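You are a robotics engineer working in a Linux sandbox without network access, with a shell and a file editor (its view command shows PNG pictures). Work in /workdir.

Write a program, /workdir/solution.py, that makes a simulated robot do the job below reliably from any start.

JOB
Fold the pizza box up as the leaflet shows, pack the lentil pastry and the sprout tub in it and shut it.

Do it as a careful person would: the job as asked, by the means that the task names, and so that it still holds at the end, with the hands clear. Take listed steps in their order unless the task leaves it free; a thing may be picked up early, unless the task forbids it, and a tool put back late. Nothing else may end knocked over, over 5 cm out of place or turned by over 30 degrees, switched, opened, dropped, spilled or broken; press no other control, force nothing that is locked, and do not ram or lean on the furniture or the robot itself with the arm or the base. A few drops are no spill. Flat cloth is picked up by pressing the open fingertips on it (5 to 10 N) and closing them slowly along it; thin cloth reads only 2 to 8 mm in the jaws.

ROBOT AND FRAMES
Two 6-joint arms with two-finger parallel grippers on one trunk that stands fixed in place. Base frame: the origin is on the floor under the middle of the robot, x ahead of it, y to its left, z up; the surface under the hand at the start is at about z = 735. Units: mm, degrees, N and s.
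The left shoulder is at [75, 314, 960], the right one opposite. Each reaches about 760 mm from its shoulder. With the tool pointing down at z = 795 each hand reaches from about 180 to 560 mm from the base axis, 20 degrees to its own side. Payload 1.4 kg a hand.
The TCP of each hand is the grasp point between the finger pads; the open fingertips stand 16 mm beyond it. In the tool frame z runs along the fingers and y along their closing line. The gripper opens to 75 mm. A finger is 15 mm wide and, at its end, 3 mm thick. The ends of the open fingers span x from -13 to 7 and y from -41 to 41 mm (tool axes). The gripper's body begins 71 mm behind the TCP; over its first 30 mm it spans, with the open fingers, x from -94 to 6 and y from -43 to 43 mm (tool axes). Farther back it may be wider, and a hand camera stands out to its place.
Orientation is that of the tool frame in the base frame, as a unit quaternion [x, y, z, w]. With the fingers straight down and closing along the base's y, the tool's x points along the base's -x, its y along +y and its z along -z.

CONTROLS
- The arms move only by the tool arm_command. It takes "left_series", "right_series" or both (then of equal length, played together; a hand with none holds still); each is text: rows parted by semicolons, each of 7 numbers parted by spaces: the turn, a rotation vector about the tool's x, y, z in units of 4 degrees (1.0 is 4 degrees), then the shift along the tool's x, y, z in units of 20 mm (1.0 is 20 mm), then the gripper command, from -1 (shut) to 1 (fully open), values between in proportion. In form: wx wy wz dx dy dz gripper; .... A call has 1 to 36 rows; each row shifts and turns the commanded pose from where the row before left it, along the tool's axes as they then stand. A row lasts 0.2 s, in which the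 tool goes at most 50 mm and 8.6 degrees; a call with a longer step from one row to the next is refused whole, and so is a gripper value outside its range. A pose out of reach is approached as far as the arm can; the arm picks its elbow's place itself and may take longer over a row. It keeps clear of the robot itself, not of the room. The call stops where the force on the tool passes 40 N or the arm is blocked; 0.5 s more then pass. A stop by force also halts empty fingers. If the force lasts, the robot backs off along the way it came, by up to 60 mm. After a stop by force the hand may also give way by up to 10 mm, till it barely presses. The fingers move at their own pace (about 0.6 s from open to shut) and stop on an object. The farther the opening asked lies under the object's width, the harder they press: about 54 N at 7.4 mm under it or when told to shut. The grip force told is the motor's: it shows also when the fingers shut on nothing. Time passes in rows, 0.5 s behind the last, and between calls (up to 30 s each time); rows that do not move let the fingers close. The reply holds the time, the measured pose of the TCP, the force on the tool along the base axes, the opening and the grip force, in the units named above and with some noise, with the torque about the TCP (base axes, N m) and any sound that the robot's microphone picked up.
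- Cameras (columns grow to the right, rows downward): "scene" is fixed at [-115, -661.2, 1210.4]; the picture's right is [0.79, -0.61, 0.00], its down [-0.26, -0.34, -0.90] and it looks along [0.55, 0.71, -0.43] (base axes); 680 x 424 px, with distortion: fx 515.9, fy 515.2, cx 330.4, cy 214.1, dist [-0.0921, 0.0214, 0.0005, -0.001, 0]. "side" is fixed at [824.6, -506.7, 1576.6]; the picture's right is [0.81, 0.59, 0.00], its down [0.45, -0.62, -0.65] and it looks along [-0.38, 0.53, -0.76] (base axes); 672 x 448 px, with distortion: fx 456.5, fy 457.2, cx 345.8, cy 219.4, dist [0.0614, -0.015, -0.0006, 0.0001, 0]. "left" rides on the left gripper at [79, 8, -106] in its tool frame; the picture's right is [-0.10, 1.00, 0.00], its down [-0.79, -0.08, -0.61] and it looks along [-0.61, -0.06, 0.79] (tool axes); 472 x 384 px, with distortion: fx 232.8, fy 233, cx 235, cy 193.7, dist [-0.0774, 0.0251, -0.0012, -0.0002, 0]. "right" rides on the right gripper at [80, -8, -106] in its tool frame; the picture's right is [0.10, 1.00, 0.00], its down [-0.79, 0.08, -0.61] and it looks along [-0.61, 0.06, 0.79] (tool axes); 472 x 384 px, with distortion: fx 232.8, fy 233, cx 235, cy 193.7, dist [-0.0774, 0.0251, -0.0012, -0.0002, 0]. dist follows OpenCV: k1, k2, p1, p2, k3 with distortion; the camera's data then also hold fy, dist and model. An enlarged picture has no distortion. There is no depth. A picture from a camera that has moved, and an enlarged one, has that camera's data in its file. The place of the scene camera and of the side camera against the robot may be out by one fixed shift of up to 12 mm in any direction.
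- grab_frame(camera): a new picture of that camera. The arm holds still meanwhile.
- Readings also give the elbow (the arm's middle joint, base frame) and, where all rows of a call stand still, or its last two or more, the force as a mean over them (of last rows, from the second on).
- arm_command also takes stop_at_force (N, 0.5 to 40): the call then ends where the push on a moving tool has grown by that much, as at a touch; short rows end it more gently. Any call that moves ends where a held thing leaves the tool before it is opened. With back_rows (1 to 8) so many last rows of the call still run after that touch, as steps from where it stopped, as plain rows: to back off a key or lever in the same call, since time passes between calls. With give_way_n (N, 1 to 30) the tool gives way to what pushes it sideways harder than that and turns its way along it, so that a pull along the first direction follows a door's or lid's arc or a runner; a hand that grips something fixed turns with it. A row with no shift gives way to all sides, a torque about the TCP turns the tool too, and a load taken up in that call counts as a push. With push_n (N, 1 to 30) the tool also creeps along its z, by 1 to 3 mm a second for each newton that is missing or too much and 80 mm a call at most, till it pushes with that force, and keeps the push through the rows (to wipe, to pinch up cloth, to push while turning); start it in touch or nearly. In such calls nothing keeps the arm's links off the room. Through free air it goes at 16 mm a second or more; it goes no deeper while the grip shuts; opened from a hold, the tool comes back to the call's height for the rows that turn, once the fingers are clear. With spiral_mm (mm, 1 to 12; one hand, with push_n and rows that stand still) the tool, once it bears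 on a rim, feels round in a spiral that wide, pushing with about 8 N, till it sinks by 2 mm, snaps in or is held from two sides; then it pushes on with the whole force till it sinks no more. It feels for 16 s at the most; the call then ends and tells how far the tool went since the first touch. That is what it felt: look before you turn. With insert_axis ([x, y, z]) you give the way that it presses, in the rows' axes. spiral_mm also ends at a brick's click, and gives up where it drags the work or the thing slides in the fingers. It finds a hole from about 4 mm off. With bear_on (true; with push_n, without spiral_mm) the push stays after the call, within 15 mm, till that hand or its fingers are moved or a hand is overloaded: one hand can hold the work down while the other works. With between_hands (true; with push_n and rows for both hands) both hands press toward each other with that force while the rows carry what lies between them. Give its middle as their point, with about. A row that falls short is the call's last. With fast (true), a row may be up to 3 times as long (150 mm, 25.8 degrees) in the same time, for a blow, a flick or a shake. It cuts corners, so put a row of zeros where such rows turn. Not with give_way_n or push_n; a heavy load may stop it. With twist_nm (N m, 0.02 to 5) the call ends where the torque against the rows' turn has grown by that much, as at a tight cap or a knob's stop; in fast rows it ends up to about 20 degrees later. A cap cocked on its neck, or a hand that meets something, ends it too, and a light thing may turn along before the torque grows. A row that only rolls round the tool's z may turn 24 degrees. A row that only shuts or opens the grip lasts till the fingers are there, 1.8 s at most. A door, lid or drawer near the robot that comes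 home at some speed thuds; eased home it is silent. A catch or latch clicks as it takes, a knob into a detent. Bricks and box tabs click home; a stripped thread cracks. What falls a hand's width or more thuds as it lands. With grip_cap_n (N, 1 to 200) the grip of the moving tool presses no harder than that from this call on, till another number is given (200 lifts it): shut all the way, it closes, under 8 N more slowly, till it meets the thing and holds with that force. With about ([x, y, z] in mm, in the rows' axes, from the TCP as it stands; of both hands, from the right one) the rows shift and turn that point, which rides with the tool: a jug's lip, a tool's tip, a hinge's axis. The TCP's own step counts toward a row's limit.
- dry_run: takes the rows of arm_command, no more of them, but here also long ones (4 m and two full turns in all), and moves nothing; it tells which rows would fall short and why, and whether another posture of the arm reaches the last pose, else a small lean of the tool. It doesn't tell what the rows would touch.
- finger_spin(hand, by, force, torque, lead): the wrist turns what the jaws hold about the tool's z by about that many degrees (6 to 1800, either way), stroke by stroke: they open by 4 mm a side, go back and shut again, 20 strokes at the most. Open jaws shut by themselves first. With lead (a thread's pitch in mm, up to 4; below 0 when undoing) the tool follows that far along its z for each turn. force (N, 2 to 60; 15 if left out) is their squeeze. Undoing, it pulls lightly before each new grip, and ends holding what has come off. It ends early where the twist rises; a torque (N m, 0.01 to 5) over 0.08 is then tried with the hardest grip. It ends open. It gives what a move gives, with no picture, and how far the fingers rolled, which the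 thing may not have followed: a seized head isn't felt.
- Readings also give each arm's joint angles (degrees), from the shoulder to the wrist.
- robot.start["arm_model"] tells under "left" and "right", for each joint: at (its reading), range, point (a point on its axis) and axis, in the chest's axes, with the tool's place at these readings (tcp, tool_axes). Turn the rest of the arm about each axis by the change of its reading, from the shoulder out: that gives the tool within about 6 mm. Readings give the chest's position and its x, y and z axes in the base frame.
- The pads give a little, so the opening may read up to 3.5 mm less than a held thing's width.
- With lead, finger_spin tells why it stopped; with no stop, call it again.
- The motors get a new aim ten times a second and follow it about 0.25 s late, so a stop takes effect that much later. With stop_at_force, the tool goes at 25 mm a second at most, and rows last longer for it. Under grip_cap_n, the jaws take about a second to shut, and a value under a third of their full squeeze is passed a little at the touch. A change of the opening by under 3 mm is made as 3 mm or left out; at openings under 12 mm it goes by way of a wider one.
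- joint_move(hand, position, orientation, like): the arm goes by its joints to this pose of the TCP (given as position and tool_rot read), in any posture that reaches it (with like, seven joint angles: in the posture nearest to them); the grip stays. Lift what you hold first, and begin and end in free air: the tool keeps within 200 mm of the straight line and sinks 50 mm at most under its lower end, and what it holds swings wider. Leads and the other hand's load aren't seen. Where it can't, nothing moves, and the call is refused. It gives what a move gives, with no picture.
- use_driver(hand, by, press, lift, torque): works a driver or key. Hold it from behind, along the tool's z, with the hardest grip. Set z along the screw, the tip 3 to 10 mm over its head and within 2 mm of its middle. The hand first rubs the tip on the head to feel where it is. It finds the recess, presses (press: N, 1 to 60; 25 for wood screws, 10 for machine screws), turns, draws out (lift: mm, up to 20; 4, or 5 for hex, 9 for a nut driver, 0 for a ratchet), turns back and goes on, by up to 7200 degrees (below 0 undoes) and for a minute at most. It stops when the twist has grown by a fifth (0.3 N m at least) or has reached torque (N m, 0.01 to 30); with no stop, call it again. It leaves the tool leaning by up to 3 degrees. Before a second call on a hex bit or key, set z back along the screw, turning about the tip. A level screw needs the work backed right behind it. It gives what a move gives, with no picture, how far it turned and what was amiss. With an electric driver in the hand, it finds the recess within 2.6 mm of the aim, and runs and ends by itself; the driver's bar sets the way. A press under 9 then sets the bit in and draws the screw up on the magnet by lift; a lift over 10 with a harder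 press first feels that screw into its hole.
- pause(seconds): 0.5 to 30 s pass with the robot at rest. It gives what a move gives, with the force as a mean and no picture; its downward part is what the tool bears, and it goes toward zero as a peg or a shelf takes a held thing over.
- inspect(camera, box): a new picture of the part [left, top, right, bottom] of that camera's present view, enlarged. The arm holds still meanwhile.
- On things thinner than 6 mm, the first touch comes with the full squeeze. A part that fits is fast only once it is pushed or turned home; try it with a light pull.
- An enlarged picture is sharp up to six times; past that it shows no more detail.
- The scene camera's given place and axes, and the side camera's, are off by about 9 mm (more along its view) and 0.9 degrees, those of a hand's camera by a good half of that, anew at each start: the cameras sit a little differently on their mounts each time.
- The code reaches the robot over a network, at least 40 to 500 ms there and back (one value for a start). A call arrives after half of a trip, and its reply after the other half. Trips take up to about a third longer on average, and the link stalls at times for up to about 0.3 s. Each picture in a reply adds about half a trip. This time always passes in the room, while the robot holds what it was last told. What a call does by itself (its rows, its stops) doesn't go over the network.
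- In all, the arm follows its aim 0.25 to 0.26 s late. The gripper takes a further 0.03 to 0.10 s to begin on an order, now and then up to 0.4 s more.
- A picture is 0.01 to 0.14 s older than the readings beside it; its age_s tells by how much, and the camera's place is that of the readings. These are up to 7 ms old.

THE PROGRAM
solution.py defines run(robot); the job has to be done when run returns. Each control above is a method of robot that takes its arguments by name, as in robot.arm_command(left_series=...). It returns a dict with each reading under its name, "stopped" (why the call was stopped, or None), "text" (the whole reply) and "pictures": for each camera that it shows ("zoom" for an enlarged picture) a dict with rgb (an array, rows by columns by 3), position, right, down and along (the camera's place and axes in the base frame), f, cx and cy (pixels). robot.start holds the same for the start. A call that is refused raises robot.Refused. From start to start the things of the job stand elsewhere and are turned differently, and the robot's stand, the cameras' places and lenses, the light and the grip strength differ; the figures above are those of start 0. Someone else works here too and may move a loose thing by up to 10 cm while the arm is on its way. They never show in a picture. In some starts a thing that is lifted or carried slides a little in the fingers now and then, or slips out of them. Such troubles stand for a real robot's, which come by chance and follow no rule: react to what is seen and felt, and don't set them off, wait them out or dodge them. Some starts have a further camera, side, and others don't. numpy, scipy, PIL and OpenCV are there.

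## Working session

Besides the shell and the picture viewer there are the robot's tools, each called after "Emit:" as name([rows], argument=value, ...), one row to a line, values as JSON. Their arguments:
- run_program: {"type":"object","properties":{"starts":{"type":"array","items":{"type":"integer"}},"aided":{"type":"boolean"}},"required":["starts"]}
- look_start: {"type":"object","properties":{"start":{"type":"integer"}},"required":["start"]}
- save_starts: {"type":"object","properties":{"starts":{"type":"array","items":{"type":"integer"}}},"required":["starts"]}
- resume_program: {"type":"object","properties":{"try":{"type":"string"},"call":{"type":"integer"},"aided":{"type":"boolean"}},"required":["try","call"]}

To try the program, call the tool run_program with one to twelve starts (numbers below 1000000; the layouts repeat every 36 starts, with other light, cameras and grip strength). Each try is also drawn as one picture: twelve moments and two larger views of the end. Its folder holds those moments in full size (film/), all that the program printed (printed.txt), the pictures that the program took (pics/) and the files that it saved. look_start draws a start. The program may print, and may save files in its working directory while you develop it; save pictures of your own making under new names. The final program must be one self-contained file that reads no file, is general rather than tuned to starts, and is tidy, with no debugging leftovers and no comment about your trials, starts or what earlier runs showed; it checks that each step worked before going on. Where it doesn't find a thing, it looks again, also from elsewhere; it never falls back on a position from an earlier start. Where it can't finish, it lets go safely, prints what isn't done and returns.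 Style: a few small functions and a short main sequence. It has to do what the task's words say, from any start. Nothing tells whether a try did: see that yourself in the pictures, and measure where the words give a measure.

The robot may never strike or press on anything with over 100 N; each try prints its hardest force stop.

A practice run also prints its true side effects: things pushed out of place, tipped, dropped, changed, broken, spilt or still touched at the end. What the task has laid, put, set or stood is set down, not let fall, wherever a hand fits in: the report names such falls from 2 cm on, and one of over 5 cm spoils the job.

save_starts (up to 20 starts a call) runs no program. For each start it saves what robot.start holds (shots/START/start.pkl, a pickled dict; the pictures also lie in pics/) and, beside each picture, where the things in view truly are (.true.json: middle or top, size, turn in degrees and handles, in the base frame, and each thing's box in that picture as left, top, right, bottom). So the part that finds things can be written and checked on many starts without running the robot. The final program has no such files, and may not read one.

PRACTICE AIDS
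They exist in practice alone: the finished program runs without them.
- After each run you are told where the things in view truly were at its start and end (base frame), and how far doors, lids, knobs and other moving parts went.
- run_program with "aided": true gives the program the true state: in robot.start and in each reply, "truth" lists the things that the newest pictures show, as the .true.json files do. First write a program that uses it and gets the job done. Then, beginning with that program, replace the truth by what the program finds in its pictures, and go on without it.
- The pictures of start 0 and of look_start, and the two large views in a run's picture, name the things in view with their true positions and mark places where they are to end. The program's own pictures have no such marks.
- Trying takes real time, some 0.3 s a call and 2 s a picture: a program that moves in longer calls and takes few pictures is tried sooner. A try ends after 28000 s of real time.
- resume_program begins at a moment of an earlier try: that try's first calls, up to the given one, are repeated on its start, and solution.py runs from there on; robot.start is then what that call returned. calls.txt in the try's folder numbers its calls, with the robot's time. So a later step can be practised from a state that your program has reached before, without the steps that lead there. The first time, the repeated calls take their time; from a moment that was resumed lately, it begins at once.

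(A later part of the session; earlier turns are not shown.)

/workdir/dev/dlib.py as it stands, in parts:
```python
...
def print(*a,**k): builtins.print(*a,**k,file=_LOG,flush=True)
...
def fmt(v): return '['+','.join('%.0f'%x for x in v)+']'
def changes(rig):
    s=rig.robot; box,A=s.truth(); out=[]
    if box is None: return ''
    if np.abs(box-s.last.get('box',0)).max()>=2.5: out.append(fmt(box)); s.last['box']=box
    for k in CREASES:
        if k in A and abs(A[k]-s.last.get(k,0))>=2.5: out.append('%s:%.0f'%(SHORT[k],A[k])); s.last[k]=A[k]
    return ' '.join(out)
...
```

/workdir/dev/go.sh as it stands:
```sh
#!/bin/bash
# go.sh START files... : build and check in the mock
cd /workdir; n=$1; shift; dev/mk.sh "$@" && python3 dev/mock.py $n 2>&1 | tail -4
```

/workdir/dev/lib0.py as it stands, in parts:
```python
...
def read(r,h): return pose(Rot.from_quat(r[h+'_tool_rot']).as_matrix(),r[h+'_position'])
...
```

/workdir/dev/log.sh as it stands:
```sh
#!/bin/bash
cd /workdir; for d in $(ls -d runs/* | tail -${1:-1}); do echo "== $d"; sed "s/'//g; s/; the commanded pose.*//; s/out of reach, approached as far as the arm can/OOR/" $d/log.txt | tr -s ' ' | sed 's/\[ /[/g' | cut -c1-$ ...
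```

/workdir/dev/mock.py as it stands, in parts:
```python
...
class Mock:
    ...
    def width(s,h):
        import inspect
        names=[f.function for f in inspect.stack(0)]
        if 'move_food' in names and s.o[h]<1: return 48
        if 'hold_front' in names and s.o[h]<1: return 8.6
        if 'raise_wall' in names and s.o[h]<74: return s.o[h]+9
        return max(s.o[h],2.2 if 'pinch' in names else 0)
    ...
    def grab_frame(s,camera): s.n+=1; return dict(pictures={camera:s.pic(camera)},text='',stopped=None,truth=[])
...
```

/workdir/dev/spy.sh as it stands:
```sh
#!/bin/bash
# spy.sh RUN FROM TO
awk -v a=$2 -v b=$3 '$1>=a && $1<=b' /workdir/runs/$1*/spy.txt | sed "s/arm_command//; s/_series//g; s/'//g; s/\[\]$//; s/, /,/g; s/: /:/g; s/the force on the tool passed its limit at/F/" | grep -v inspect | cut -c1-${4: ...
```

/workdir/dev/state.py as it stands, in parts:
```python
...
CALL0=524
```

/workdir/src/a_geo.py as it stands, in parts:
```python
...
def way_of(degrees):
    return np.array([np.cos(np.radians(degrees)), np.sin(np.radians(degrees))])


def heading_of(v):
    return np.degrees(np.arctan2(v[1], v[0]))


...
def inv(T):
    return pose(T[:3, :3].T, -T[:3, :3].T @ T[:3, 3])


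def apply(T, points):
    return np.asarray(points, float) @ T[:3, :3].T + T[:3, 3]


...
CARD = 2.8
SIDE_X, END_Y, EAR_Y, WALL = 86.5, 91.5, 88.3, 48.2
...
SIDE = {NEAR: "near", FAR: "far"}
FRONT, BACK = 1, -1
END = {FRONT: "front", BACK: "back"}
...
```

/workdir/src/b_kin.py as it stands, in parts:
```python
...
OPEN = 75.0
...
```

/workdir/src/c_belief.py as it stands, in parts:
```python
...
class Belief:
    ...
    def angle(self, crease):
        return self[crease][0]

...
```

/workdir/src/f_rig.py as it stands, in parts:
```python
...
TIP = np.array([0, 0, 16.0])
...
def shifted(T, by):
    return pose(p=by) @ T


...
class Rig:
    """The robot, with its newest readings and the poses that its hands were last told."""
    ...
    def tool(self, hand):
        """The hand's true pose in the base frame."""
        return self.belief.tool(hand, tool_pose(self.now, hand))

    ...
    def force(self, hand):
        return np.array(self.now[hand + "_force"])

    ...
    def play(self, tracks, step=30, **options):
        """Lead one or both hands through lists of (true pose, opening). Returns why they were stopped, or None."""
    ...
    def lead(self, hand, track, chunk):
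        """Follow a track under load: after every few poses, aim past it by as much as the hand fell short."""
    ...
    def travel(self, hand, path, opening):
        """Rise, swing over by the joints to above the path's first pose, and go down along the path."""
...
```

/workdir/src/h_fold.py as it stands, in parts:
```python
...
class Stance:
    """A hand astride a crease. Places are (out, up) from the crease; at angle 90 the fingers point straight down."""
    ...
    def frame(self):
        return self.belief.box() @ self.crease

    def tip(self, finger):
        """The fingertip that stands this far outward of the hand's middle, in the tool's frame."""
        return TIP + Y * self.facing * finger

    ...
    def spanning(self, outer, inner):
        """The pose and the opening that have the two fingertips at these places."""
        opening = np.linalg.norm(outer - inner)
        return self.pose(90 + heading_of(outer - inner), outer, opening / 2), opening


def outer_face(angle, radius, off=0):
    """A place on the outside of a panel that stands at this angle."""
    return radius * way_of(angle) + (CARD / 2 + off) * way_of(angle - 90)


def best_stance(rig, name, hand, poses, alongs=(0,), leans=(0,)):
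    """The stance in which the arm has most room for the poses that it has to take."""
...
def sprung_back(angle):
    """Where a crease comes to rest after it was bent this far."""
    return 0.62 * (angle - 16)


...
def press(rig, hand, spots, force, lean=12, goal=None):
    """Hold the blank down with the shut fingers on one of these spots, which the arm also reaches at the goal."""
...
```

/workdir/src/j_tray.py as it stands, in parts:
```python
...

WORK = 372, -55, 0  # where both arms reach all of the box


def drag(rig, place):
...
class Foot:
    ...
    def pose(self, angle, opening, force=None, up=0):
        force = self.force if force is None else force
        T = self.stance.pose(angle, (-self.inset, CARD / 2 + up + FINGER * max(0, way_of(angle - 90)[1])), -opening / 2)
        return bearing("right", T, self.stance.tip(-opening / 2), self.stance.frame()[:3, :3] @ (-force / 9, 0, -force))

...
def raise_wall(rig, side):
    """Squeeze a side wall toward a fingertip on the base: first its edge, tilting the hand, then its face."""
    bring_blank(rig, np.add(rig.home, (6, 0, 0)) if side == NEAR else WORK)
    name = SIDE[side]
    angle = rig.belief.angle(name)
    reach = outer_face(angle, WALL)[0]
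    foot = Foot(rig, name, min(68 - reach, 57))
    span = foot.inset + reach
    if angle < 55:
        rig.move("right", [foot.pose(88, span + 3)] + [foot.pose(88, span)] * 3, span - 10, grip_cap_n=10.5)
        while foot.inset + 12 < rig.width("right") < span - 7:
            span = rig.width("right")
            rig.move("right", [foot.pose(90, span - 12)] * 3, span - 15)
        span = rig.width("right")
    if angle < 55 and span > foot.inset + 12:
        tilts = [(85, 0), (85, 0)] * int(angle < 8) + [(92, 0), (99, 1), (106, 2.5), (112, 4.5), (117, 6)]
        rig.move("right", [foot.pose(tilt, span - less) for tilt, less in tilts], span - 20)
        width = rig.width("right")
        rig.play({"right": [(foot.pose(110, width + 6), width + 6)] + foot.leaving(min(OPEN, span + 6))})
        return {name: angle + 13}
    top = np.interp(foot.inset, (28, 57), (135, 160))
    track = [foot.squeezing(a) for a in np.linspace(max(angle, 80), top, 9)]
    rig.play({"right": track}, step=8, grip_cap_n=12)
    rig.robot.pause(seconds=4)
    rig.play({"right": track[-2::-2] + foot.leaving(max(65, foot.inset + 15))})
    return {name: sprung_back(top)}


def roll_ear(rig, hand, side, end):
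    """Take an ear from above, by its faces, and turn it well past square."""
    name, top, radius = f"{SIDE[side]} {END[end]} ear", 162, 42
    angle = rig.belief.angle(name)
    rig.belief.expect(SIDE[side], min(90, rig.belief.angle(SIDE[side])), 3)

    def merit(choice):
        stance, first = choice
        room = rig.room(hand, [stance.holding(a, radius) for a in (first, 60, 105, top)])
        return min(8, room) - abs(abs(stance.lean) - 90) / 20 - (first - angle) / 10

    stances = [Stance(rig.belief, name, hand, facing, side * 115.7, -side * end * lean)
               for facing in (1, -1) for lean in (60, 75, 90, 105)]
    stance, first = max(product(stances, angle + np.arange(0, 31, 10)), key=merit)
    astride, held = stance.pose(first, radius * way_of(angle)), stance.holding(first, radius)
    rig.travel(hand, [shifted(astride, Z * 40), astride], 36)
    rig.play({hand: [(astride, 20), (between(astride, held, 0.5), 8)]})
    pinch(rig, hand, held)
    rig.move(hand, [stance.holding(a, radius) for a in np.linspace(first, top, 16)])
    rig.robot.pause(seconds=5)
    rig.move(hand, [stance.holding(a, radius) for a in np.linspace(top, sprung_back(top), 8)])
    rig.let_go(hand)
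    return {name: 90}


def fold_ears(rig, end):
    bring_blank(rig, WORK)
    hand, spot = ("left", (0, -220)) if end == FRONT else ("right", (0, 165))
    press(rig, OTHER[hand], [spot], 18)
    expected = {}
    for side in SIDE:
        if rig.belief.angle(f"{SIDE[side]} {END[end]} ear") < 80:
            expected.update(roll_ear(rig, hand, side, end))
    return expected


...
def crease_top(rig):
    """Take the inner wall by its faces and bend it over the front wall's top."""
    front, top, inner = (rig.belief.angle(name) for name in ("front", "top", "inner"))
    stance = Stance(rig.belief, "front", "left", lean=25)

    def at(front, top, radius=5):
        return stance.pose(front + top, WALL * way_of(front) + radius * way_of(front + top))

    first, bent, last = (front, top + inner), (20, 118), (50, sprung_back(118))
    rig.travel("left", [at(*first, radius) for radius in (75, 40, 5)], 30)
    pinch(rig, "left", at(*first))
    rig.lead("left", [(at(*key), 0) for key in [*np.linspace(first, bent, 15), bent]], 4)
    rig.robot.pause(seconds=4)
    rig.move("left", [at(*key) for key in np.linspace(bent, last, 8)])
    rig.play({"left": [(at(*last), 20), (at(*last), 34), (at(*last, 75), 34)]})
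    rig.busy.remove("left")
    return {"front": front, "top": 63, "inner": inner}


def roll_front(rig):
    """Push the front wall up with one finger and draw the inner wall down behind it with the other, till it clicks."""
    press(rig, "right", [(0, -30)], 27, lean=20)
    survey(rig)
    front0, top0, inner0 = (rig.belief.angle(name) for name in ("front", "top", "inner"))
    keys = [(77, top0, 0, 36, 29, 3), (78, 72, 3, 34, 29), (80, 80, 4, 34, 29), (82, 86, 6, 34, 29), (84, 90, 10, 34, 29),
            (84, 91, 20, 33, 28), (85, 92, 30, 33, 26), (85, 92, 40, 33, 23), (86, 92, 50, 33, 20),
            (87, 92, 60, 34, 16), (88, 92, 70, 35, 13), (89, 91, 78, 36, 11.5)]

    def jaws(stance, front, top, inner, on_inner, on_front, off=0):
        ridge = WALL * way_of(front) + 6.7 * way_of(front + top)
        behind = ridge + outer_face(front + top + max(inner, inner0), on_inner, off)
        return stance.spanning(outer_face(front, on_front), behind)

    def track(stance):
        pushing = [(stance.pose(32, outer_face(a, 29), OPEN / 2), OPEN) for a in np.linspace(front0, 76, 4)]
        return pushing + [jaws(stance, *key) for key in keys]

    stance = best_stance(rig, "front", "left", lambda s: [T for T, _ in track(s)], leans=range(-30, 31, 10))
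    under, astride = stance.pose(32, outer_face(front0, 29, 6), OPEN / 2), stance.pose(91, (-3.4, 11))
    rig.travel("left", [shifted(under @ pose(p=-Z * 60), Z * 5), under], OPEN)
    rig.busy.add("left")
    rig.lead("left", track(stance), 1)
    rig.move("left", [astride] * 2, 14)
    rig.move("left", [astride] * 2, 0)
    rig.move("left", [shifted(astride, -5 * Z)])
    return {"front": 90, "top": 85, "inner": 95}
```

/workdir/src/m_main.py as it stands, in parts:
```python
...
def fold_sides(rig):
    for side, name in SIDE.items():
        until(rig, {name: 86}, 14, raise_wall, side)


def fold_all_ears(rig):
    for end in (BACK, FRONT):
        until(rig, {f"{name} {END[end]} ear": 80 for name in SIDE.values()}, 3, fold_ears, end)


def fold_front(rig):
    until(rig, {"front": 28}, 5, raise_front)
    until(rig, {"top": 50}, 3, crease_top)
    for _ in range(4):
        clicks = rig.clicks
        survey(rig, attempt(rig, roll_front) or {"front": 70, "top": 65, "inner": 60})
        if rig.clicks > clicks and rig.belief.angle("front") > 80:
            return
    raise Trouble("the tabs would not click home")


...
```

Emit:
resume_program(try="062_start19", call=524, aided=true)

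```text
start 19: the program ran to its end; ended at 1328 s after 285 calls; force stops 3, the hardest at 41 N; side effects: none; picture: runs/063_start19/film.png
truly, at the start (base frame, mm): pizza box middle [367.0, -239.0, 736.0], turned -179.0 degrees; lentil pastry middle [269.0, 35.0, 749.0], turned -101.0 degrees; pizza box inside top [367.0, -241.0, 738.0], turned -179.0 degrees; sprout tub middle [400.0, 64.0, 752.0], turned -114.0 degrees; pizza box right side middle [256.0, -242.0, 736.0], turned to 0.0 degrees (shut 90.0, open 0.0); pizza box back wall middle [369.0, -355.0, 736.0], turned to -0.0 degrees (shut 90.0, open 0.0); pizza box inner wall middle [362.0, -69.0, 736.0], turned to 0.0 degrees (shut 90.0, open 0.0); pizza box right back ear middle [259.0, -357.0, 736.0], turned to 0.0 degrees (shut 90.0, open 0.0); pizza box right front ear middle [253.0, -124.0, 736.0], turned to -0.0 degrees (shut 90.0, open 0.0); pizza box wall top middle [363.0, -96.0, 736.0], turned to -0.0 degrees (shut 90.0, open 0.0); pizza box front wall middle [364.0, -123.0, 736.0], turned to -0.0 degrees (shut 90.0, open 0.0); pizza box left side middle [477.0, -236.0, 736.0], turned to 0.0 degrees (shut 90.0, open 0.0); pizza box left back ear middle [480.0, -351.0, 736.0], turned to 0.0 degrees (shut 90.0, open 0.0); pizza box lid middle [372.0, -465.0, 736.0], turned to 0.0 degrees (shut 90.0, open 0.0); pizza box right lid wing middle [272.0, -471.0, 736.0], turned to 0.0 degrees (shut 90.0, open 0.0); pizza box left front ear middle [474.0, -119.0, 736.0], turned to -0.0 degrees (shut 90.0, open 0.0)
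truly, at the end (base frame, mm): pizza box middle [367.0, -62.0, 736.0], turned -177.0 degrees; lentil pastry middle [267.0, 241.0, 750.0], turned -89.0 degrees; pizza box inside top [367.0, -64.0, 738.0], turned -177.0 degrees; sprout tub middle [401.0, 211.0, 752.0], turned -93.0 degrees; pizza box right back ear middle [311.0, -154.0, 762.0], turned to 88.6 degrees (shut 90.0, open 0.0); pizza box left back ear middle [431.0, -146.0, 761.0], turned to 92.5 degrees (shut 90.0, open 0.0); pizza box back wall middle [373.0, -178.0, 737.0], turned to 0.2 degrees (shut 90.0, open 0.0); pizza box lid middle [378.0, -288.0, 737.0], turned to -0.3 degrees (shut 90.0, open 0.0); pizza box right lid wing middle [278.0, -297.0, 737.0], turned to 0.4 degrees (shut 90.0, open 0.0); pizza box inner wall middle [362.0, 35.0, 791.0], turned to 38.7 degrees (shut 90.0, open 0.0); pizza box wall top middle [361.0, 57.0, 777.0], turned to 63.0 degrees (shut 90.0, open 0.0); pizza box left lid wing middle [479.0, -287.0, 737.0], turned to 0.5 degrees (shut 90.0, open 0.0); pizza box right side middle [280.0, -67.0, 761.0], turned to 87.2 degrees (shut 90.0, open 0.0); pizza box lid flap middle [383.0, -394.0, 737.0], turned to 0.2 degrees (shut 90.0, open 0.0); pizza box front wall middle [362.0, 44.0, 755.0], turned to 51.5 degrees (shut 90.0, open 0.0); pizza box left side middle [454.0, -58.0, 761.0], turned to 88.8 degrees (shut 90.0, open 0.0)
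truly, parts that move: pizza box right side turns from 90 (shut) to 0 (open) degrees: 0 at the start, 0 to 147.3 on the way, 87.2 at the end; pizza box back wall turns from 90 (shut) to 0 (open) degrees: -0 at the start, -3.8 to 1.2 on the way, 0.2 at the end; pizza box inner wall turns from 90 (shut) to 0 (open) degrees: 0 at the start, -0.1 to 69.7 on the way, 38.7 at the end; pizza box right back ear turns from 90 (shut) to 0 (open) degrees: 0 at the start, -27.5 to 160.1 on the way, 88.6 at the end; pizza box right front ear turns from 90 (shut) to 0 (open) degrees: -0 at the start, -27.1 to 161 on the way, 89 at the end; pizza box wall top turns from 90 (shut) to 0 (open) degrees: -0 at the start, -0.3 to 108.3 on the way, 63 at the end; pizza box front wall turns from 90 (shut) to 0 (open) degrees: -0 at the start, -5.1 to 89.4 on the way, 51.5 at the end; pizza box left side turns from 90 (shut) to 0 (open) degrees: 0 at the start, 0 to 149.1 on the way, 88.8 at the end
```

```bash
cd /workdir && dev/log.sh 1; grep roll_front runs/063_start19/spy.txt | head -3 | cut -c1-20; n=$(grep roll_front runs/063_start19/spy.txt | head -1 | cut -d' ' -f1); dev/spy.sh 063_start19 $((n+8)) $((n+48)) 170
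```

```text
== runs/063_start19
fold_ears -1 [372,-58,1] NBE:89 FBE:93 | fold_ears 1 [367,-57,2] NFE:91 FFE:90 | raise_front front:37 top:17 | crease_top [368,-63,3] top:63 | roll_front |  # 666 stopped in row 1 (left hand): the held thing left the tool |  # 667 stopped in row 2 (left hand): the held thing left the tool | roll_front front:51 inner:35 | roll_front | roll_front | roll_front |  # 752 stopped in row 1 (left hand): the held thing left the tool | roll_front inner:38 | roll_front | roll_front | FAILED Trouble(the tabs would not click home) [fold_front] | 
641 roll_front arm_c
642 roll_front arm_c
643 roll_front arm_c
651 -  {left:1} 1118.0 [(l,[347.8,170.3,1010.6],[2.3,0.5,0.7],74.9)] 
652 -  {left:14} 1121.6 [(l,[363.2,101.5,828.5],[-3.4,-0.3,1.5],74.9)] 
653 -  {left:7} 1123.8 [(l,[366.8,50.5,790.7],[-1.9,0.8,2.2],74.9)] 
654 -  {left:1} 1124.8 [(l,[367.1,47.4,793.5],[-0.5,0.1,-3.9],74.9)] 
655 -  {left:1} 1125.8 [(l,[367.3,43.4,797.9],[1.8,0.6,-3.0],74.9)] 
656 -  {left:1} 1126.8 [(l,[366.9,39.5,801.0],[3.2,1.6,-3.1],74.9)] 
657 -  {left:1} 1127.8 [(l,[367.3,33.1,804.3],[1.4,2.7,-3.1],74.9)] 
658 -  {left:1} 1129.3 [(l,[366.1,37.0,800.3],[-0.2,3.0,1.3],57.1)] 
659 -  {left:2} 1130.4 [(l,[364.7,32.8,797.8],[-0.8,1.6,-1.3],51.1)] 
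660 -  {left:2} 1131.6 [(l,[364.1,28.0,796.4],[-3.2,3.4,-0.4],48.2)] 
661 -  {left:2} 1132.8 [(l,[364.1,24.8,795.0],[-3.3,2.8,1.3],48.2)] 
662 -  {left:2} 1134.0 [(l,[364.2,20.8,793.6],[-4.5,2.9,4.6],44.2)] 
663 -  {left:1} 1135.6 [(l,[364.2,19.9,790.9],[-2.6,3.3,2.9],40.3)] 
664 -  {left:1} 1137.0 [(l,[364.2,18.9,788.9],[-1.7,3.5,7.5],37.2)] 
665 -  {left:1} 1138.5 [(l,[364.1,19.3,787.4],[0.0,4.0,15.2],35.5)] 
666 -  {left:1} 1140.2 [(l,[363.7,20.1,777.8],[0.6,0.6,1.8],30.2)] [stopped in row 1 (left hand):the held thing left the tool; the commanded pose is now the measured one]
667 -  {left:2} 1141.9 [(l,[364.6,23.4,770.7],[0.6,0.2,0.7],24.7)] [stopped in row 2 (left hand):the held thing left the tool; the commanded pose is now the measured one]
668 -  {left:1} 1143.3 [(l,[364.5,25.8,769.2],[-0.6,0.5,9.1],20.6)] 
669 -  {left:1} 1144.8 [(l,[364.2,25.1,769.1],[-2.0,1.4,9.2],19.9)] 
670 -  {left:3} 1146.2 [(l,[363.8,23.3,771.8],[-2.3,3.6,6.8],19.7)] 
671 -  {left:2} 1147.4 [(l,[363.9,23.2,771.8],[-2.2,4.3,6.3],19.2)] 
672 -  {left:1} 1148.4 [(l,[363.4,23.1,770.7],[-2.0,5.4,14.3],19.2)] 
673 -  {left:6,grip_cap_n:200} 1150.4 [(l,[362.6,24.6,828.5],[4.8,-3.2,-1.3],38.9)] 
674 -  {right:7,grip_cap_n:200} 1152.6 [(r,[366.0,-103.2,828.6],[4.4,2.2,-0.5],0.0)] 
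675 roll_front  {left:2} 1153.8 [(l,[361.5,25.8,884.1],[4.5,-3.6,-0.4],38.9)] 
676 roll_front  {left:13} 1157.2 [(l,[346.6,168.3,1015.5],[-3.6,-1.7,-1.0],74.9)] 
677 roll_front  {right:3} 1158.5 [(r,[369.3,-113.2,908.6],[-0.8,-0.7,-1.3],0.0)] 
678 roll_front  {right:8} 1160.9 [(r,[364.1,-238.7,970.1],[0.5,0.2,-1.9],74.9)] 
679 roll_front  {right:2} 1162.1 [(r,[360.5,-232.2,968.3],[6.0,-0.8,1.6],74.9)] 
684 roll_front  {right:1} 1164.9 [(r,[360.1,-231.8,968.2],[0.9,-1.5,0.1],74.9)] 
685 roll_front  {right:10} 1167.7 [(r,[370.2,-99.9,797.7],[0.7,1.0,1.0],0.0)] 
686 roll_front  {right:4} 1169.3 [(r,[370.8,-100.3,758.6],[-0.2,-0.2,2.1],0.0)] 
687 roll_front  {right:4} 1170.9 [(r,[369.8,-105.4,749.5],[2.7,-0.5,15.0],0.0)] 
688 roll_front  {right:2} 1172.1 [(r,[369.3,-105.8,748.3],[2.1,-1.1,23.6],0.0)] 
689 roll_front  {right:1} 1173.1 [(r,[368.3,-106.4,747.5],[1.2,-0.3,25.3],0.0)] 
```

```bash
cd /workdir && ls dev/old dev/old/* | head -40; ls runs/063_start19/film runs/063_start19/pics | head -60; grep -n "def roll_front" -A42 -r dev/old/*/*.py dev/old/*.py 2>/dev/null | cut -d: -f2- | cut -c1-200 | head -70
```

```text
dev/old/dlib6.py
dev/old/zz.py

dev/old:
dlib6.py
src_ctx6
zz.py

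dev/old/src_ctx6:
a_geo.py
b_kin.py
c_belief.py
d_vision.py
e_fit.py
f_rig.py
g_room.py
h_fold.py
runs/063_start19/film:
00_180s.png
01_215s.png
02_268s.png
03_316s.png
04_371s.png
05_462s.png
06_542s.png
07_670s.png
08_787s.png
09_925s.png
10_1139s.png
11_1328s.png

runs/063_start19/pics:
580_zoom.json
580_zoom.png
614_zoom.json
614_zoom.png
615_zoom.json
615_zoom.png
616_zoom.json
616_zoom.png
617_zoom.json
617_zoom.png
650_zoom.json
650_zoom.png
651_zoom.json
651_zoom.png
652_zoom.json
652_zoom.png
653_zoom.json
653_zoom.png
679_zoom.json
679_zoom.png
680_zoom.json
680_zoom.png
681_zoom.json
681_zoom.png
682_zoom.json
682_zoom.png
698_zoom.json
698_zoom.png
699_zoom.json
699_zoom.png
700_zoom.json
700_zoom.png
701_zoom.json
701_zoom.png
709_zoom.json
709_zoom.png
710_zoom.json
710_zoom.png
711_zoom.json
711_zoom.png
742_zoom.json
742_zoom.png
743_zoom.json
743_zoom.png
744_zoom.json
```

```bash
cd /workdir && ls dev/*.py | tr '\n' ' '; grep -n "def roll_front\|def roll\|def latch\|def tuck" dev/*.py dev/old/*.py dev/old/src_ctx6/*.py; grep -l click runs/*/spy.txt
```

```text
dev/aid.py dev/capfit.py dev/dlib.py dev/e1.py dev/e10.py dev/e11.py dev/e12.py dev/e13.py dev/e14.py dev/e15.py dev/e16.py dev/e17.py dev/e18.py dev/e19.py dev/e2.py dev/e20.py dev/e21.py dev/e22.py dev/e23.py dev/e24.py dev/e25.py dev/e26.py dev/e3.py dev/e4.py dev/e5.py dev/e6.py dev/e7.py dev/e8.py dev/e9.py dev/face.py dev/fkfit.py dev/fric.py dev/from.py dev/geo.py dev/k1.py dev/kfit.py dev/kfit2.py dev/kfit3.py dev/lay.py dev/lay2.py dev/lay3.py dev/lib0.py dev/lib1.py dev/mock.py dev/mont.py dev/p1.py dev/p2.py dev/p3.py dev/p4.py dev/p5.py dev/p6.py dev/pinch.py dev/probe.py dev/probefit.py dev/q1.py dev/q2.py dev/q3.py dev/q4.py dev/reach1.py dev/rect.py dev/st.py dev/state.py dev/summ.py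 dev/t1.py dev/t2.py dev/t3.py dev/t4.py dev/top.py dev/v0.py dev/zz.py dev/p3.py:1:def roll_ear(rig,h,s,e,top=162):
dev/p4.py:11:def roll_front(rig,h='left'):
dev/q2.py:39:def roll_wing(rig,s,top=162):
dev/q3.py:17:def tuck_flap(rig,st):
runs/045_start32/spy.txt
```

View /workdir/runs/063_start19/film/10_1139s.png

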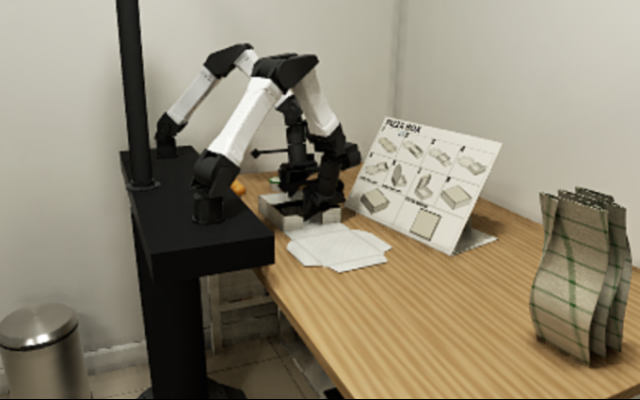

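```bash
cd /workdir && cat dev/p4.py; n=$(grep click runs/045_start32/spy.txt | head -1 | cut -d' ' -f1); dev/spy.sh 045_start32 $((n-26)) $((n+4)) 170; cat runs/045_start32/log.txt | cut -c1-200 | tail -30
```

```text
def u(a): return np.array([np.cos(np.radians(a)),np.sin(np.radians(a))])
def lead(rig,h,track,chunk=3,log=None):
    off=np.zeros(3)
    for i in range(0,len(track),chunk):
        part=track[i:i+chunk]
        rig.play({h:[(shifted(T,off),o) for T,o in part]},step=10)
        off=np.clip(off+.8*(part[-1][0][:3,3]-rig.tool(h)[:3,3]),-20,20)
        if log: log(i+len(part)-1)
        if rig.now['stopped']: break
    return off
def roll_front(rig,h='left'):
    a0=(rig.belief['top'][0]+rig.belief['inner'][0])/2
    f0=rig.belief['front'][0]
    def P(f,t,i,r): return WALL*u(f)+6.7*u(f+t)+r*u(f+t+i)+CARD/2*u(f+t+i-90)
    keys=[(f0,a0,a0,30,55,0,-3),(f0+5,10,10,26,55,0,-3),(30,14,14,22,57,0,-3),(42,14,14,17,60,0,-3),(57,14,14,13,65,0,-3),(73,14,14,12,70,0,-3),(88,18,14,12,75,0,-3),
          (90,35,14,12,75,0,-3),(90,50,14,12,75,14,-3),(90,65,14,12,75,28,-2),(90,80,14,12,75,38,-2),(90,92,14,15,75,38,-1),(90,95,20,24,75,38,0),(90,95,35,30,76,38,0),(90,95,50,33,80,32,0),(90,92,65,35,84,26,0),(90,90,72,36,87,20,0)]
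    def track(st): return [(st.pose(e,*P(f,t,i,r),-o/2+d),o) for f,t,i,r,e,o,d in keys]
    st=best_stance(rig,'front',(0,),range(-30,31,10),lambda s:[T for T,_ in track(s)],(h,)); K=track(st)
    print('front',desc(st),'room %.0f'%rig.room(h,[T for T,_ in K]))
    out,up=P(f0,a0,a0,30); up=max(5,up-12)
    rig.travel(h,[st.pose(55,out+35,up+20,-3),st.pose(55,out+25,up,-3)],0); rig.move(h,[st.pose(55,out,up+4,-3)],step=8); note(rig,st,'under',-3)
    def log(i): note(rig,st,'key %d want %s'%(i+1,P(*keys[i+1][:4]).round()),-rig.width(h)/2+keys[i+1][6]); peek(rig,st,'    ',cams=('scene','side'))
    lead(rig,h,K[1:],2,log)
    T=st.pose(90,-3.4,12)
    rig.play({h:[(T,16),(T,0),(T,0)]},step=6); note(rig,st,'pinched'); peek(rig,st,'    ',cams=('scene','side'))
    rig.play({h:[(T,30),(T,30),(shifted(T,Z*70),30)]})
28  {left:2} 597.7 [(l,[361.0,9.9,786.2],[-3.5,2.8,1.4],35.3)] [stops so far:2,the hardest at 40 N]
29  {left:1} 599.0 [(l,[360.0,7.0,783.6],[-2.9,2.5,2.2],32.0)] [stops so far:2,the hardest at 40 N]
32  {left:1} 600.8 [(l,[360.4,8.9,782.1],[2.8,-2.2,0.8],30.2)] [stops so far:2,the hardest at 40 N]
33  {left:1} 601.6 [(l,[360.5,8.4,782.2],[3.8,-3.1,0.8],30.2)] [stops so far:2,the hardest at 40 N]
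36  {left:1} 602.6 [(l,[360.4,9.3,781.7],[4.3,-2.3,0.2],30.2)] [stops so far:2,the hardest at 40 N]
37  {left:1} 603.9 [(l,[360.3,11.3,780.2],[2.5,-1.7,0.6],29.5)] [stops so far:2,the hardest at 40 N]
40  {left:1} 605.9 [(l,[359.6,12.6,776.2],[-3.0,2.8,3.0],25.6)] [stops so far:2,the hardest at 40 N]
41  {left:1} 606.9 [(l,[359.5,14.0,773.6],[-2.6,3.0,2.0],20.9)] [stops so far:2,the hardest at 40 N]
44  {left:1} 608.5 [(l,[359.5,14.8,772.2],[-3.4,3.0,6.2],17.6)] [stops so far:2,the hardest at 40 N]
45  {left:3} 609.6 [(l,[358.6,11.8,772.3],[-0.9,5.6,8.9],17.3)] [stops so far:2,the hardest at 40 N]
48  {left:2} 611.3 [(l,[358.6,15.5,772.0],[2.7,2.7,9.8],8.6)] [stops so far:2,the hardest at 40 N]
51  {left:1} 612.3 [(l,[358.1,15.6,771.0],[5.0,0.8,16.9],8.6)] [stops so far:2,the hardest at 40 N]
54  {left:5,grip_cap_n:200} 614.2 [(l,[358.9,12.4,834.7],[0.2,0.4,-1.0],29.5)] [heard:click,click,stops so far:2,the hardest at 40 N]
57  {right:4} 615.8 [(r,[363.6,-96.3,808.0],[3.8,0.2,-2.1],0.0)] [stops so far:2,the hardest at 40 N]
58  {right:3} 617.0 [(r,[363.1,-96.1,876.3],[0.5,0.5,-2.1],0.0)] [stops so far:2,the hardest at 40 N]
start [363, -62, 1, 736, 0] {'front': 51, 'top': 62, 'inner': 48, 'near': 81, 'near back ear': 90, 'far': 84, 'far back ear': 92}
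   planted right tip [ -2.3 -28.3  -1.1] told [  0.  -30.  -11.3] F [-0.7 -7.5 22.9] open 0.0  
held  {'near front ear': 88, 'far front ear': 88}
clamp front left side 1 along 0 lean 0 room 35 [(59, 45), (70, 38), (79, 36), (87, 34), (93, 32), (91, 31), (90, 30), (84, 30), (81, 30), (81, 25), (82, 20), (84, 16)]
   key 0 e 59.2 at 8.1 31.9 | told -1 -1 +1 o 45.0 g 0.3 F [ 2.  1. -0.] 
     [362, -60, 1, 736, 0] {'front': 76, 'top': 55, 'inner': 43, 'near front ear': 95}
   key 2 e 78.5 at 4.7 27.7 | told +1 +4 -1 o 35.3 g 0.7 F [2. 3. 3.] 
      {'front': 86, 'top': 66, 'inner': 59, 'near': 90, 'far': 86}
   key 4 e 92.3 at 4.0 27.5 | told +1 +4 -0 o 32.0 g 0.1 F [3. 3. 2.] 
      {'top': 73, 'inner': 66, 'near': 87, 'near front ear': 89}
   key 6 e 89.6 at 3.7 25.0 | told -0 +3 +2 o 30.2 g 0.3 F [-3. -4.  1.] 
      {'top': 76, 'far': 88}
   key 8 e 80.2 at 3.0 20.1 | told +0 +3 +2 o 29.5 g 0.3 F [-2. -2.  1.] 
      {}
   key 10 e 82.0 at 2.1 14.7 | told +0 +3 -1 o 20.9 g 0.8 F [3. 3. 2.] 
      {'front': 88, 'top': 86, 'inner': 74, 'near': 89, 'far front ear': 90}
   near e 89.7 at -8.0 15.5 | told +1 +5 -4 o 17.3 g 31.1 F [6. 1. 9.] 
      {'front': 91, 'top': 80, 'inner': 85, 'near front ear': 92}
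   pinched e 91.2 at -3.8 15.3 | told -0 +0 -4 o 8.6 g 33.9 F [ 3. -3. 10.] 
      {'top': 72, 'inner': 108, 'near front ear': 90}
   down e 91.2 at -3.7 14.4 | told -0 +0 -8 o 8.6 g 33.9 F [ 1. -5. 17.] 
      {}
   # 54 heard: click, click
  rest  {'front': 90, 'top': 80, 'inner': 98}
end [362, -58, 1, 736, 0] {}
SAVED front call 471
```

```bash
cd /workdir && grep -l "clamp" dev/*.py; cat $(grep -l "'clamp" dev/*.py | tail -1) | cut -c1-240; for r in 043 044; do echo == $r; cat runs/${r}_start32/log.txt | cut -c1-150 | tail -28; done
```

```text
dev/e22.py
dev/q1.py
def u(a): return np.array([np.cos(np.radians(a)),np.sin(np.radians(a))])
def lead(rig,h,track,chunk=3,log=None,**kw):
    off=np.zeros(3)
    for i in range(0,len(track),chunk):
        part=track[i:i+chunk]
        rig.play({h:[(shifted(T,off),o) for T,o in part]},step=10,**kw)
        off=np.clip(off+.8*(part[-1][0][:3,3]-rig.tool(h)[:3,3]),-20,20)
        if log: log(i+len(part)-1)
        if rig.now['stopped']: break
    return off
BOTH=('scene','side')
def raise_front(rig,h='left',top=86):
    st=best_stance(rig,'front',(0,),(0,),lambda s:[s.pose(90,100,0)],(h,))
    def E(f,deep): b=min(f,12)*.6; return (WALL*u(f)+6.7*u(f+b)+(45.3-deep)*u(f+2*b))
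    T=lambda p: st.pose(90,*p,-3)
    rig.travel(h,[T((104,30)),T((104,6))],0); rig.move(h,[T((104,-4))],step=4); note(rig,st,'down',-3)
    rig.move(h,[T((87,z)) for z in (-4,-3,-2,-1,0,1,2,3,4,6,8)]); note(rig,st,'bit',-3)
    lead(rig,h,[(T(E(f,11+f/12)+(0,1)),0) for f in [*np.linspace(6,top,17),top]],6,lambda i:(note(rig,st,'key',-3),peek(rig,st,'   ')))
    rig.move(h,[T(E(f,d)) for f,d in ((70,14),(55,10),(45,0),(40,-15))],step=12); rig.belief.expect('front',43,8); peek(rig,st,'  rest',True,BOTH)
def crease_top(rig,h='left',lean=20,r=5,f1=20,t1=118):
    b=rig.belief; f,t,i=(b[n][0] for n in ('front','top','inner'))
    st=Stance(b,'front',h,1,0,lean)
    H=lambda f,t,r=r: st.pose(f+t,*(WALL*u(f)+r*u(f+t)))
    print('crease_top room',rig.room(h,[H(f,t+i),H(f1,t1)]))
    rig.travel(h,[H(f,t+i,75),H(f,t+i,40),H(f,t+i)],30); note(rig,st,'astride'); 
    rig.move(h,[H(f,t+i)]*2,0); note(rig,st,'gripped'); peek(rig,st,'  gripped',cams=BOTH)
    lead(rig,h,[(H(*k),0) for k in [*np.linspace((f,t+i),(f1,t1),15),(f1,t1)]],4,lambda i:(note(rig,st,'key'),peek(rig,st,'   ')))
    rig.robot.pause(seconds=4); f2,t2=50,.62*(t1-16)
    rig.move(h,[H(*k) for k in np.linspace((f1,t1),(f2,t2),8)]); peek(rig,st,'  back')
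    rig.play({h:[(H(f2,t2),20),(H(f2,t2),34),(H(f2,t2,75),34)]}); b.expect('top',62,8); peek(rig,st,'  rest',True,BOTH)
def clamp_front(rig,h='left'):
    b=rig.belief; f0,t0,i0=(b[n][0] for n in ('front','top','inner'))
    def face(f,r,off=0): return r*u(f)+(CARD/2+off)*u(f-90)
    def jaws(st,f,t,i,r,hh,off=0):
        a=face(f,hh); c=WALL*u(f)+6.7*u(f+t)+face(f+t+i,r,off); d=a-c; o=np.hypot(*d)
        return st.pose(90+np.degrees(np.arctan2(d[1],d[0])),*a,o/2),o
    keys=[(77,t0,i0,36,29,3),(78,72,3,34,29),(80,80,4,34,29),(82,86,6,34,29),(84,90,10,34,29),(84,91,20,33,28),(85,92,30,33,26),(85,92,40,33,23),(86,92,50,33,20),(87,92,60,34,16),(88,92,70,35,13),(89,91,78,36,11.5)]
    keys=[(f,t,max(i,i0),*k) for f,t,i,*k in keys]
    def track(st):
        return [(st.pose(32,*face(f,29),37.5),75) for f in np.linspace(f0,76,4)],[jaws(st,*k) for k in keys]
    st=best_stance(rig,'front',(0,),range(-30,31,10),lambda s:[T for K in track(s) for T,_ in K],(h,)); A,K=track(st)
    print('clamp',desc(st),'room %.0f'%rig.room(h,[T for T,_ in A+K]),[(round(st.read(T)[0]),round(o)) for T,o in K])
    T=st.pose(32,*face(f0,29,6),37.5)
    rig.travel(h,[shifted(T@pose(p=(0,0,-60)),Z*5),T],75)
    def log(i): note(rig,st,'key %d'%(i-len(A)),rig.width(h)/2); peek(rig,st,'    ',cams=BOTH)
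    lead(rig,h,A+K,1,lambda i: log(i) if i>=3 and i%2==0 else None)
    T=st.pose(91,-3.4,11)
    rig.move(h,[T,T],14); note(rig,st,'near'); peek(rig,st,'    ',cams=BOTH)
    rig.move(h,[T,T],0); note(rig,st,'pinched'); peek(rig,st,'    ',cams=BOTH)
    rig.move(h,[shifted(T,-5*Z)],0); note(rig,st,'down'); peek(rig,st,'    ',cams=BOTH)
    rig.play({h:[(T,30),(T,30),(shifted(T,Z*70),30)]},grip_cap_n=200); peek(rig,st,'  rest',True,BOTH)
== 043
   key e 95.1 at 38.2 28.2 | told +2 +7 -1 o 2.2 g 57.4 F [4. 1. 4.] 
    [367, -66, 2, 737, 1] {'inner': 5, 'top': 61, 'front': 30, 'near front ear': 92, 'far front ear': 90, 'near': 81, 'far': 84, 'near back ear': 90, 
   key e 119.4 at 42.9 22.8 | told +1 +5 -0 o 2.2 g 57.7 F [4. 1. 3.] 
    [364, -63, 2, 737, 0] {'inner': 5, 'top': 92, 'front': 22, 'near front ear': 92, 'far front ear': 90, 'near': 81, 'far': 84, 'near back ear': 90, 
   key e 138.1 at 43.6 22.8 | told -0 +3 -3 o 2.2 g 57.5 F [-2. -1.  4.] 
    [364, -60, 1, 737, 0] {'inner': 5, 'top': 110, 'front': 23, 'near front ear': 92, 'far front ear': 90, 'near': 81, 'far': 84, 'near back ear': 90,
  back [364, -71, 2, 739, 1] {'inner': 3, 'top': 71, 'front': 39, 'near front ear': 92, 'far front ear': 90, 'near': 81, 'far': 84, 'near back ear': 9
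  rest [364, -71, 2, 736, 0] {'top': 63, 'front': 36, 'far front ear': 90, 'near front ear': 92, 'far': 84, 'near': 81, 'far back ear': 92, 'near back
SAVED creased call 348
   planted right tip [ -1.1 -28.1  -1.1] told [ -0.  -30.  -13.3] F [ 2.2 -9.5 25.8] open 0.0  
held [364, -70, 2, 736, 0] {'far back ear': 92, 'near back ear': 90, 'far': 84, 'near': 81, 'far front ear': 90, 'near front ear': 92, 'front': 36, 't
clamp front left side 1 along 0 lean 0 room 43
   key 7 e 47.1 at 6.0 42.4 | told -2 -7 +3 o 74.9 g 0.1 F [ 2. -2. -1.] 
     [364, -69, 2, 736, 0] {'top': 63, 'front': 81, 'far back ear': 92, 'far front ear': 90, 'near front ear': 92, 'near back ear': 90, 'far': 84, 'ne
   key 9 e 57.6 at -3.3 50.1 | told +1 +2 -5 o 47.9 g 0.0 F [ 1. -3.  4.] 
     [363, -69, 2, 736, 0] {'top': 62, 'front': 86, 'far back ear': 92, 'far front ear': 94, 'near front ear': 96, 'near back ear': 90, 'far': 84, 'ne
   key 11 e 76.3 at -7.0 46.6 | told +3 +10 -12 o 41.4 g 0.1 F [ 4.  0. 18.] 
     [363, -69, 2, 736, 0] {'top': 75, 'front': 91, 'far front ear': 100, 'far back ear': 92, 'near front ear': 105, 'near back ear': 90, 'far': 86, '
   key 13 e 79.7 at -4.9 39.2 | told +5 +16 -20 o 37.8 g 0.1 F [ 1. -1. 28.] 
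     [363, -69, 2, 736, 0] {'top': 92, 'front': 91, 'far front ear': 100, 'far back ear': 92, 'near front ear': 107, 'near back ear': 90, 'far': 90, '
   # 74 stopped in row 3 (left hand): the force on the tool passed its limit at 47 N (the readings are from after the stop); the commanded pose is now
   key 15 e 79.2 at -8.3 46.1 | told +0 +0 +0 o 31.7 g 0.1 F [ 0. -4. 17.] stopped in row 3 (left hand): the force on the tool passed its limit at 47 
     [363, -69, 2, 736, 0] {'top': 88, 'front': 91, 'far front ear': 99, 'far back ear': 92, 'near front ear': 105, 'near back ear': 90, 'far': 90, 'n
   pinched e 82.5 at -10.7 45.9 | told -3 -13 +3 o 0.0 g 43.8 F [ 6. -2. 14.] 
     [363, -69, 2, 736, 0] {'top': 90, 'front': 91, 'far front ear': 106, 'near front ear': 105, 'far back ear': 92, 'near back ear': 90, 'far': 90, '
  rest [363, -69, 2, 736, 0] {'far back ear': 92, 'near back ear': 90, 'top': 63, 'far': 84, 'near': 81, 'front': 52, 'far front ear': 94, 'near front
end [363, -68, 2, 736, 0] {'near back ear': 90, 'far back ear': 92, 'near': 81, 'top': 63, 'far': 84, 'front': 52}
SAVED front call 394
== 044
start [364, -71, 2, 736, 0] {'front': 36, 'top': 63, 'inner': 2, 'near': 81, 'near back ear': 90, 'far': 84, 'far back ear': 92}
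   planted right tip [ -1.  -28.6  -1. ] told [  0.  -30.  -13.1] F [ 1.2 -7.8 24.4] open 0.0  
held  {'near front ear': 92, 'far front ear': 90}
clamp front left side 1 along 0 lean 0 room 34 [(30, 56), (40, 51), (49, 49), (57, 47), (65, 44), (70, 41), (76, 37), (80, 34), (82, 30), (84, 25), (8
   key 0 e 30.7 at 7.3 29.8 | told -1 -3 +1 o 56.2 g 1.1 F [4. 0. 1.] 
     [364, -69, 2, 736, 0] {'front': 76}
   key 2 e 48.4 at 4.9 29.5 | told +0 -1 -0 o 48.2 g 0.1 F [3. 2. 0.] 
      {'front': 81, 'top': 75, 'near front ear': 96}
   key 4 e 63.2 at 0.5 30.7 | told +1 +4 -4 o 44.3 g 1.1 F [4. 4. 5.] 
      {'front': 90, 'top': 79, 'inner': 6, 'near': 86, 'near front ear': 109, 'far': 86, 'far front ear': 103}
   key 6 e 73.5 at 0.9 30.3 | told +3 +7 -10 o 37.4 g 0.1 F [ 6.  0. 14.] 
      {'top': 90, 'inner': 8, 'near': 92, 'far': 91}
   key 8 e 78.4 at 2.4 24.1 | told +4 +12 -20 o 34.9 g 32.0 F [ 8. -1. 30.] 
      {'top': 82, 'inner': 22}
   key 10 e 83.3 at 6.5 6.5 | told +2 +6 +1 o 22.7 g 28.6 F [5. 5. 0.] 
     [363, -64, 2, 737, 0] {'top': 95, 'inner': 64, 'near': 90, 'near front ear': 90, 'far front ear': 90}
   pinched e 85.1 at -0.5 10.6 | told +0 +0 +3 o 16.2 g 21.6 F [ 1.  1. -8.] 
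     [363, -62, 1, 737, 0] {'top': 77, 'inner': 92}
  rest  {'front': 51, 'top': 62, 'inner': 48, 'near': 81, 'near front ear': 88, 'far': 84, 'far front ear': 88}
end  {}
SAVED front call 406
```

```bash
cd /workdir && python3 - <<'E'
p='src/j_tray.py'; s=open(p).read()
old=s[s.index("def roll_front"):]
new='''def roll_front(rig):
    """Push the front wall up with one finger and draw the inner wall down behind it with the other, till it clicks."""
    press(rig, "right", [(0, -30)], 27, lean=20)
    front0, top0, inner0 = (rig.belief.angle(name) for name in ("front", "top", "inner"))

    def bending(stance, front, total, off=0):
        top = min(88, max(top0, total - 8 - inner0))
        ridge = WALL * way_of(front) + 6.7 * way_of(front + top)
        return stance.spanning(outer_face(front, 29), ridge + outer_face(front + max(total, top0 + inner0), 34, off))

    def astride(stance, opening, up):
        return stance.pose(91, (CARD / 2, up), max(opening, 10) / 2), opening

    def track(stance):
        return ([(stance.pose(32, outer_face(a, 29), OPEN / 2), OPEN) for a in np.linspace(front0, 84, 4)]
                + [bending(stance, *key) for key in ((87, 0, 3), (88, 70), (89, 86), (89, 102), (89, 118))]
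                + [astride(stance, *key) for key in ((36, 26), (33, 19), (30, 12), (28, 8))])

    stance = best_stance(rig, "front", "left", lambda s: [T for T, _ in track(s)], leans=range(-30, 31, 10))
    under = stance.pose(32, outer_face(front0, 29, 6), OPEN / 2)
    rig.travel("left", [shifted(under @ pose(p=-Z * 60), Z * 5), under], OPEN)
    rig.busy.add("left")
    rig.lead("left", track(stance), 1)
    rig.play({"left": [astride(stance, *key) for key in ((22, 8), (16, 9), (0, 11), (0, 12), (0, 12))]})
    rig.play({"left": [astride(stance, 0, up) for up in (10, 8, 6, 6)]}, grip_cap_n=8)
    return {"front": 90, "top": 80, "inner": 98}
'''
s=s.replace(old,new)
s=s.replace('''    name, top, radius = f"{SIDE[side]} {END[end]} ear", 162, 42''','''    name, top, radius = f"{SIDE[side]} {END[end]} ear", 16 + EAR_REST[end] / 0.62, 42''')
s=s.replace('''    return {name: 90}


def fold_ears''','''    return {name: EAR_REST[end]}


def fold_ears''')
s=s.replace('''ear") < 80:''','''ear") < EAR_REST[end] - 10:''')
s=s.replace('''WORK = 372, -55, 0  # where both arms reach all of the box
''','''WORK = 372, -55, 0  # where both arms reach all of the box
EAR_REST = {BACK: 90, FRONT: 76}  # the front ears have to spring against their wall, to be caught under its top
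''')
s=s.replace("(20, 118), (50, sprung_back(118))","(20, 104), (45, sprung_back(104))").replace('"top": 63, "inner": inner','"top": 53, "inner": inner')
s=s.replace('rig.width("right") < span - 7','rig.width("right") < span - 5.5')
open(p,'w').write(s)
p='src/m_main.py'; s=open(p).read()
s=s.replace('ear": 80 for name','ear": EAR_REST[end] - 10 for name').replace('{"top": 50}, 3, crease_top','{"top": 42}, 3, crease_top').replace("{name: 86}, 14, raise_wall","{name: 80}, 14, raise_wall")
open(p,'w').write(s)
E
cat > dev/peek.py <<'E'
def _play(self,tracks,*a,_old=Rig.play,**k):
    r=_old(self,tracks,*a,**k); s=self.robot
    if not globals().get('MOCK') and s.tag.startswith(PEEK[0]) and PEEK[1] in tracks and PEEK[1] in self.busy:
        h=PEEK[1]; keep=self.now
        for c in self.lenses:
            if c in ('scene','side'): s.grab_frame(camera=c)
        st=Stance(self.belief,PEEK[2],h); T=inv(st.frame())@self.tool(h); tip=apply(T,TIP)
        print('  ~',s.n+CALL0,'e%.0f'%heading_of(-T[[0,2],2]),'(%.1f,%.1f)'%(tip[0],tip[2]),'o%.1f g%.0f'%(self.width(h),keep[h+'_grasp_force']),fmt(st.frame()[:3,[0,2]].T@self.force(h)),changes(self))
    return r
Rig.play=_play
E
echo "FIRST=2; LASTSTEP=3; PEEK=('roll_front','left','front')" > dev/from.py; dev/go.sh 19 dev/aid.py dev/state.py dev/from.py dev/peek.py
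```

```text
mock ok 142 calls 252 s {'_play/l': 5}
```

Emit:
resume_program(try="062_start19", call=524, aided=true)

```text
start 19: the program ran to its end; ended at 1356 s after 385 calls; force stops 0; side effects: none; picture: runs/064_start19/film.png
truly, at the start (base frame, mm): pizza box middle [367.0, -239.0, 736.0], turned -179.0 degrees; lentil pastry middle [269.0, 35.0, 749.0], turned -101.0 degrees; pizza box inside top [367.0, -241.0, 738.0], turned -179.0 degrees; sprout tub middle [400.0, 64.0, 752.0], turned -114.0 degrees; pizza box right side middle [256.0, -242.0, 736.0], turned to 0.0 degrees (shut 90.0, open 0.0); pizza box back wall middle [369.0, -355.0, 736.0], turned to -0.0 degrees (shut 90.0, open 0.0); pizza box inner wall middle [362.0, -69.0, 736.0], turned to 0.0 degrees (shut 90.0, open 0.0); pizza box right back ear middle [259.0, -357.0, 736.0], turned to 0.0 degrees (shut 90.0, open 0.0); pizza box right front ear middle [253.0, -124.0, 736.0], turned to -0.0 degrees (shut 90.0, open 0.0); pizza box wall top middle [363.0, -96.0, 736.0], turned to -0.0 degrees (shut 90.0, open 0.0); pizza box front wall middle [364.0, -123.0, 736.0], turned to -0.0 degrees (shut 90.0, open 0.0); pizza box left side middle [477.0, -236.0, 736.0], turned to 0.0 degrees (shut 90.0, open 0.0); pizza box left back ear middle [480.0, -351.0, 736.0], turned to 0.0 degrees (shut 90.0, open 0.0); pizza box lid middle [372.0, -465.0, 736.0], turned to 0.0 degrees (shut 90.0, open 0.0); pizza box right lid wing middle [272.0, -471.0, 736.0], turned to 0.0 degrees (shut 90.0, open 0.0); pizza box left front ear middle [474.0, -119.0, 736.0], turned to -0.0 degrees (shut 90.0, open 0.0)
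truly, at the end (base frame, mm): pizza box middle [368.0, -59.0, 736.0], turned -178.0 degrees; lentil pastry middle [267.0, 241.0, 750.0], turned -89.0 degrees; pizza box inside top [368.0, -60.0, 738.0], turned -178.0 degrees; sprout tub middle [401.0, 211.0, 752.0], turned -93.0 degrees; pizza box right back ear middle [310.0, -150.0, 762.0], turned to 88.4 degrees (shut 90.0, open 0.0); pizza box left back ear middle [431.0, -143.0, 761.0], turned to 92.5 degrees (shut 90.0, open 0.0); pizza box lid middle [376.0, -285.0, 737.0], turned to -0.2 degrees (shut 90.0, open 0.0); pizza box back wall middle [372.0, -174.0, 737.0], turned to 0.2 degrees (shut 90.0, open 0.0); pizza box right lid wing middle [276.0, -292.0, 737.0], turned to 0.4 degrees (shut 90.0, open 0.0); pizza box wall top middle [363.0, 61.0, 778.0], turned to 53.9 degrees (shut 90.0, open 0.0); pizza box inner wall middle [364.0, 37.0, 785.0], turned to 63.0 degrees (shut 90.0, open 0.0); pizza box left lid wing middle [477.0, -284.0, 737.0], turned to 0.5 degrees (shut 90.0, open 0.0); pizza box right side middle [280.0, -62.0, 761.0], turned to 87.1 degrees (shut 90.0, open 0.0); pizza box lid flap middle [380.0, -391.0, 737.0], turned to 0.1 degrees (shut 90.0, open 0.0); pizza box front wall middle [363.0, 48.0, 756.0], turned to 52.0 degrees (shut 90.0, open 0.0); pizza box right front ear middle [305.0, 30.0, 762.0], turned to 85.1 degrees (shut 90.0, open 0.0)
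truly, parts that move: pizza box right side turns from 90 (shut) to 0 (open) degrees: 0 at the start, 0 to 90.4 on the way, 87.1 at the end; pizza box back wall turns from 90 (shut) to 0 (open) degrees: -0 at the start, -2.8 to 1.1 on the way, 0.2 at the end; pizza box inner wall turns from 90 (shut) to 0 (open) degrees: 0 at the start, -0.1 to 112.5 on the way, 63 at the end; pizza box right back ear turns from 90 (shut) to 0 (open) degrees: 0 at the start, -12.4 to 159.1 on the way, 88.4 at the end; pizza box right front ear turns from 90 (shut) to 0 (open) degrees: -0 at the start, -11.6 to 137.6 on the way, 85.1 at the end; pizza box wall top turns from 90 (shut) to 0 (open) degrees: -0 at the start, -0.2 to 98.5 on the way, 53.9 at the end; pizza box front wall turns from 90 (shut) to 0 (open) degrees: -0 at the start, -5 to 90.8 on the way, 52 at the end; pizza box left side turns from 90 (shut) to 0 (open) degrees: 0 at the start, 0 to 90.4 on the way, 88.4 at the end
```

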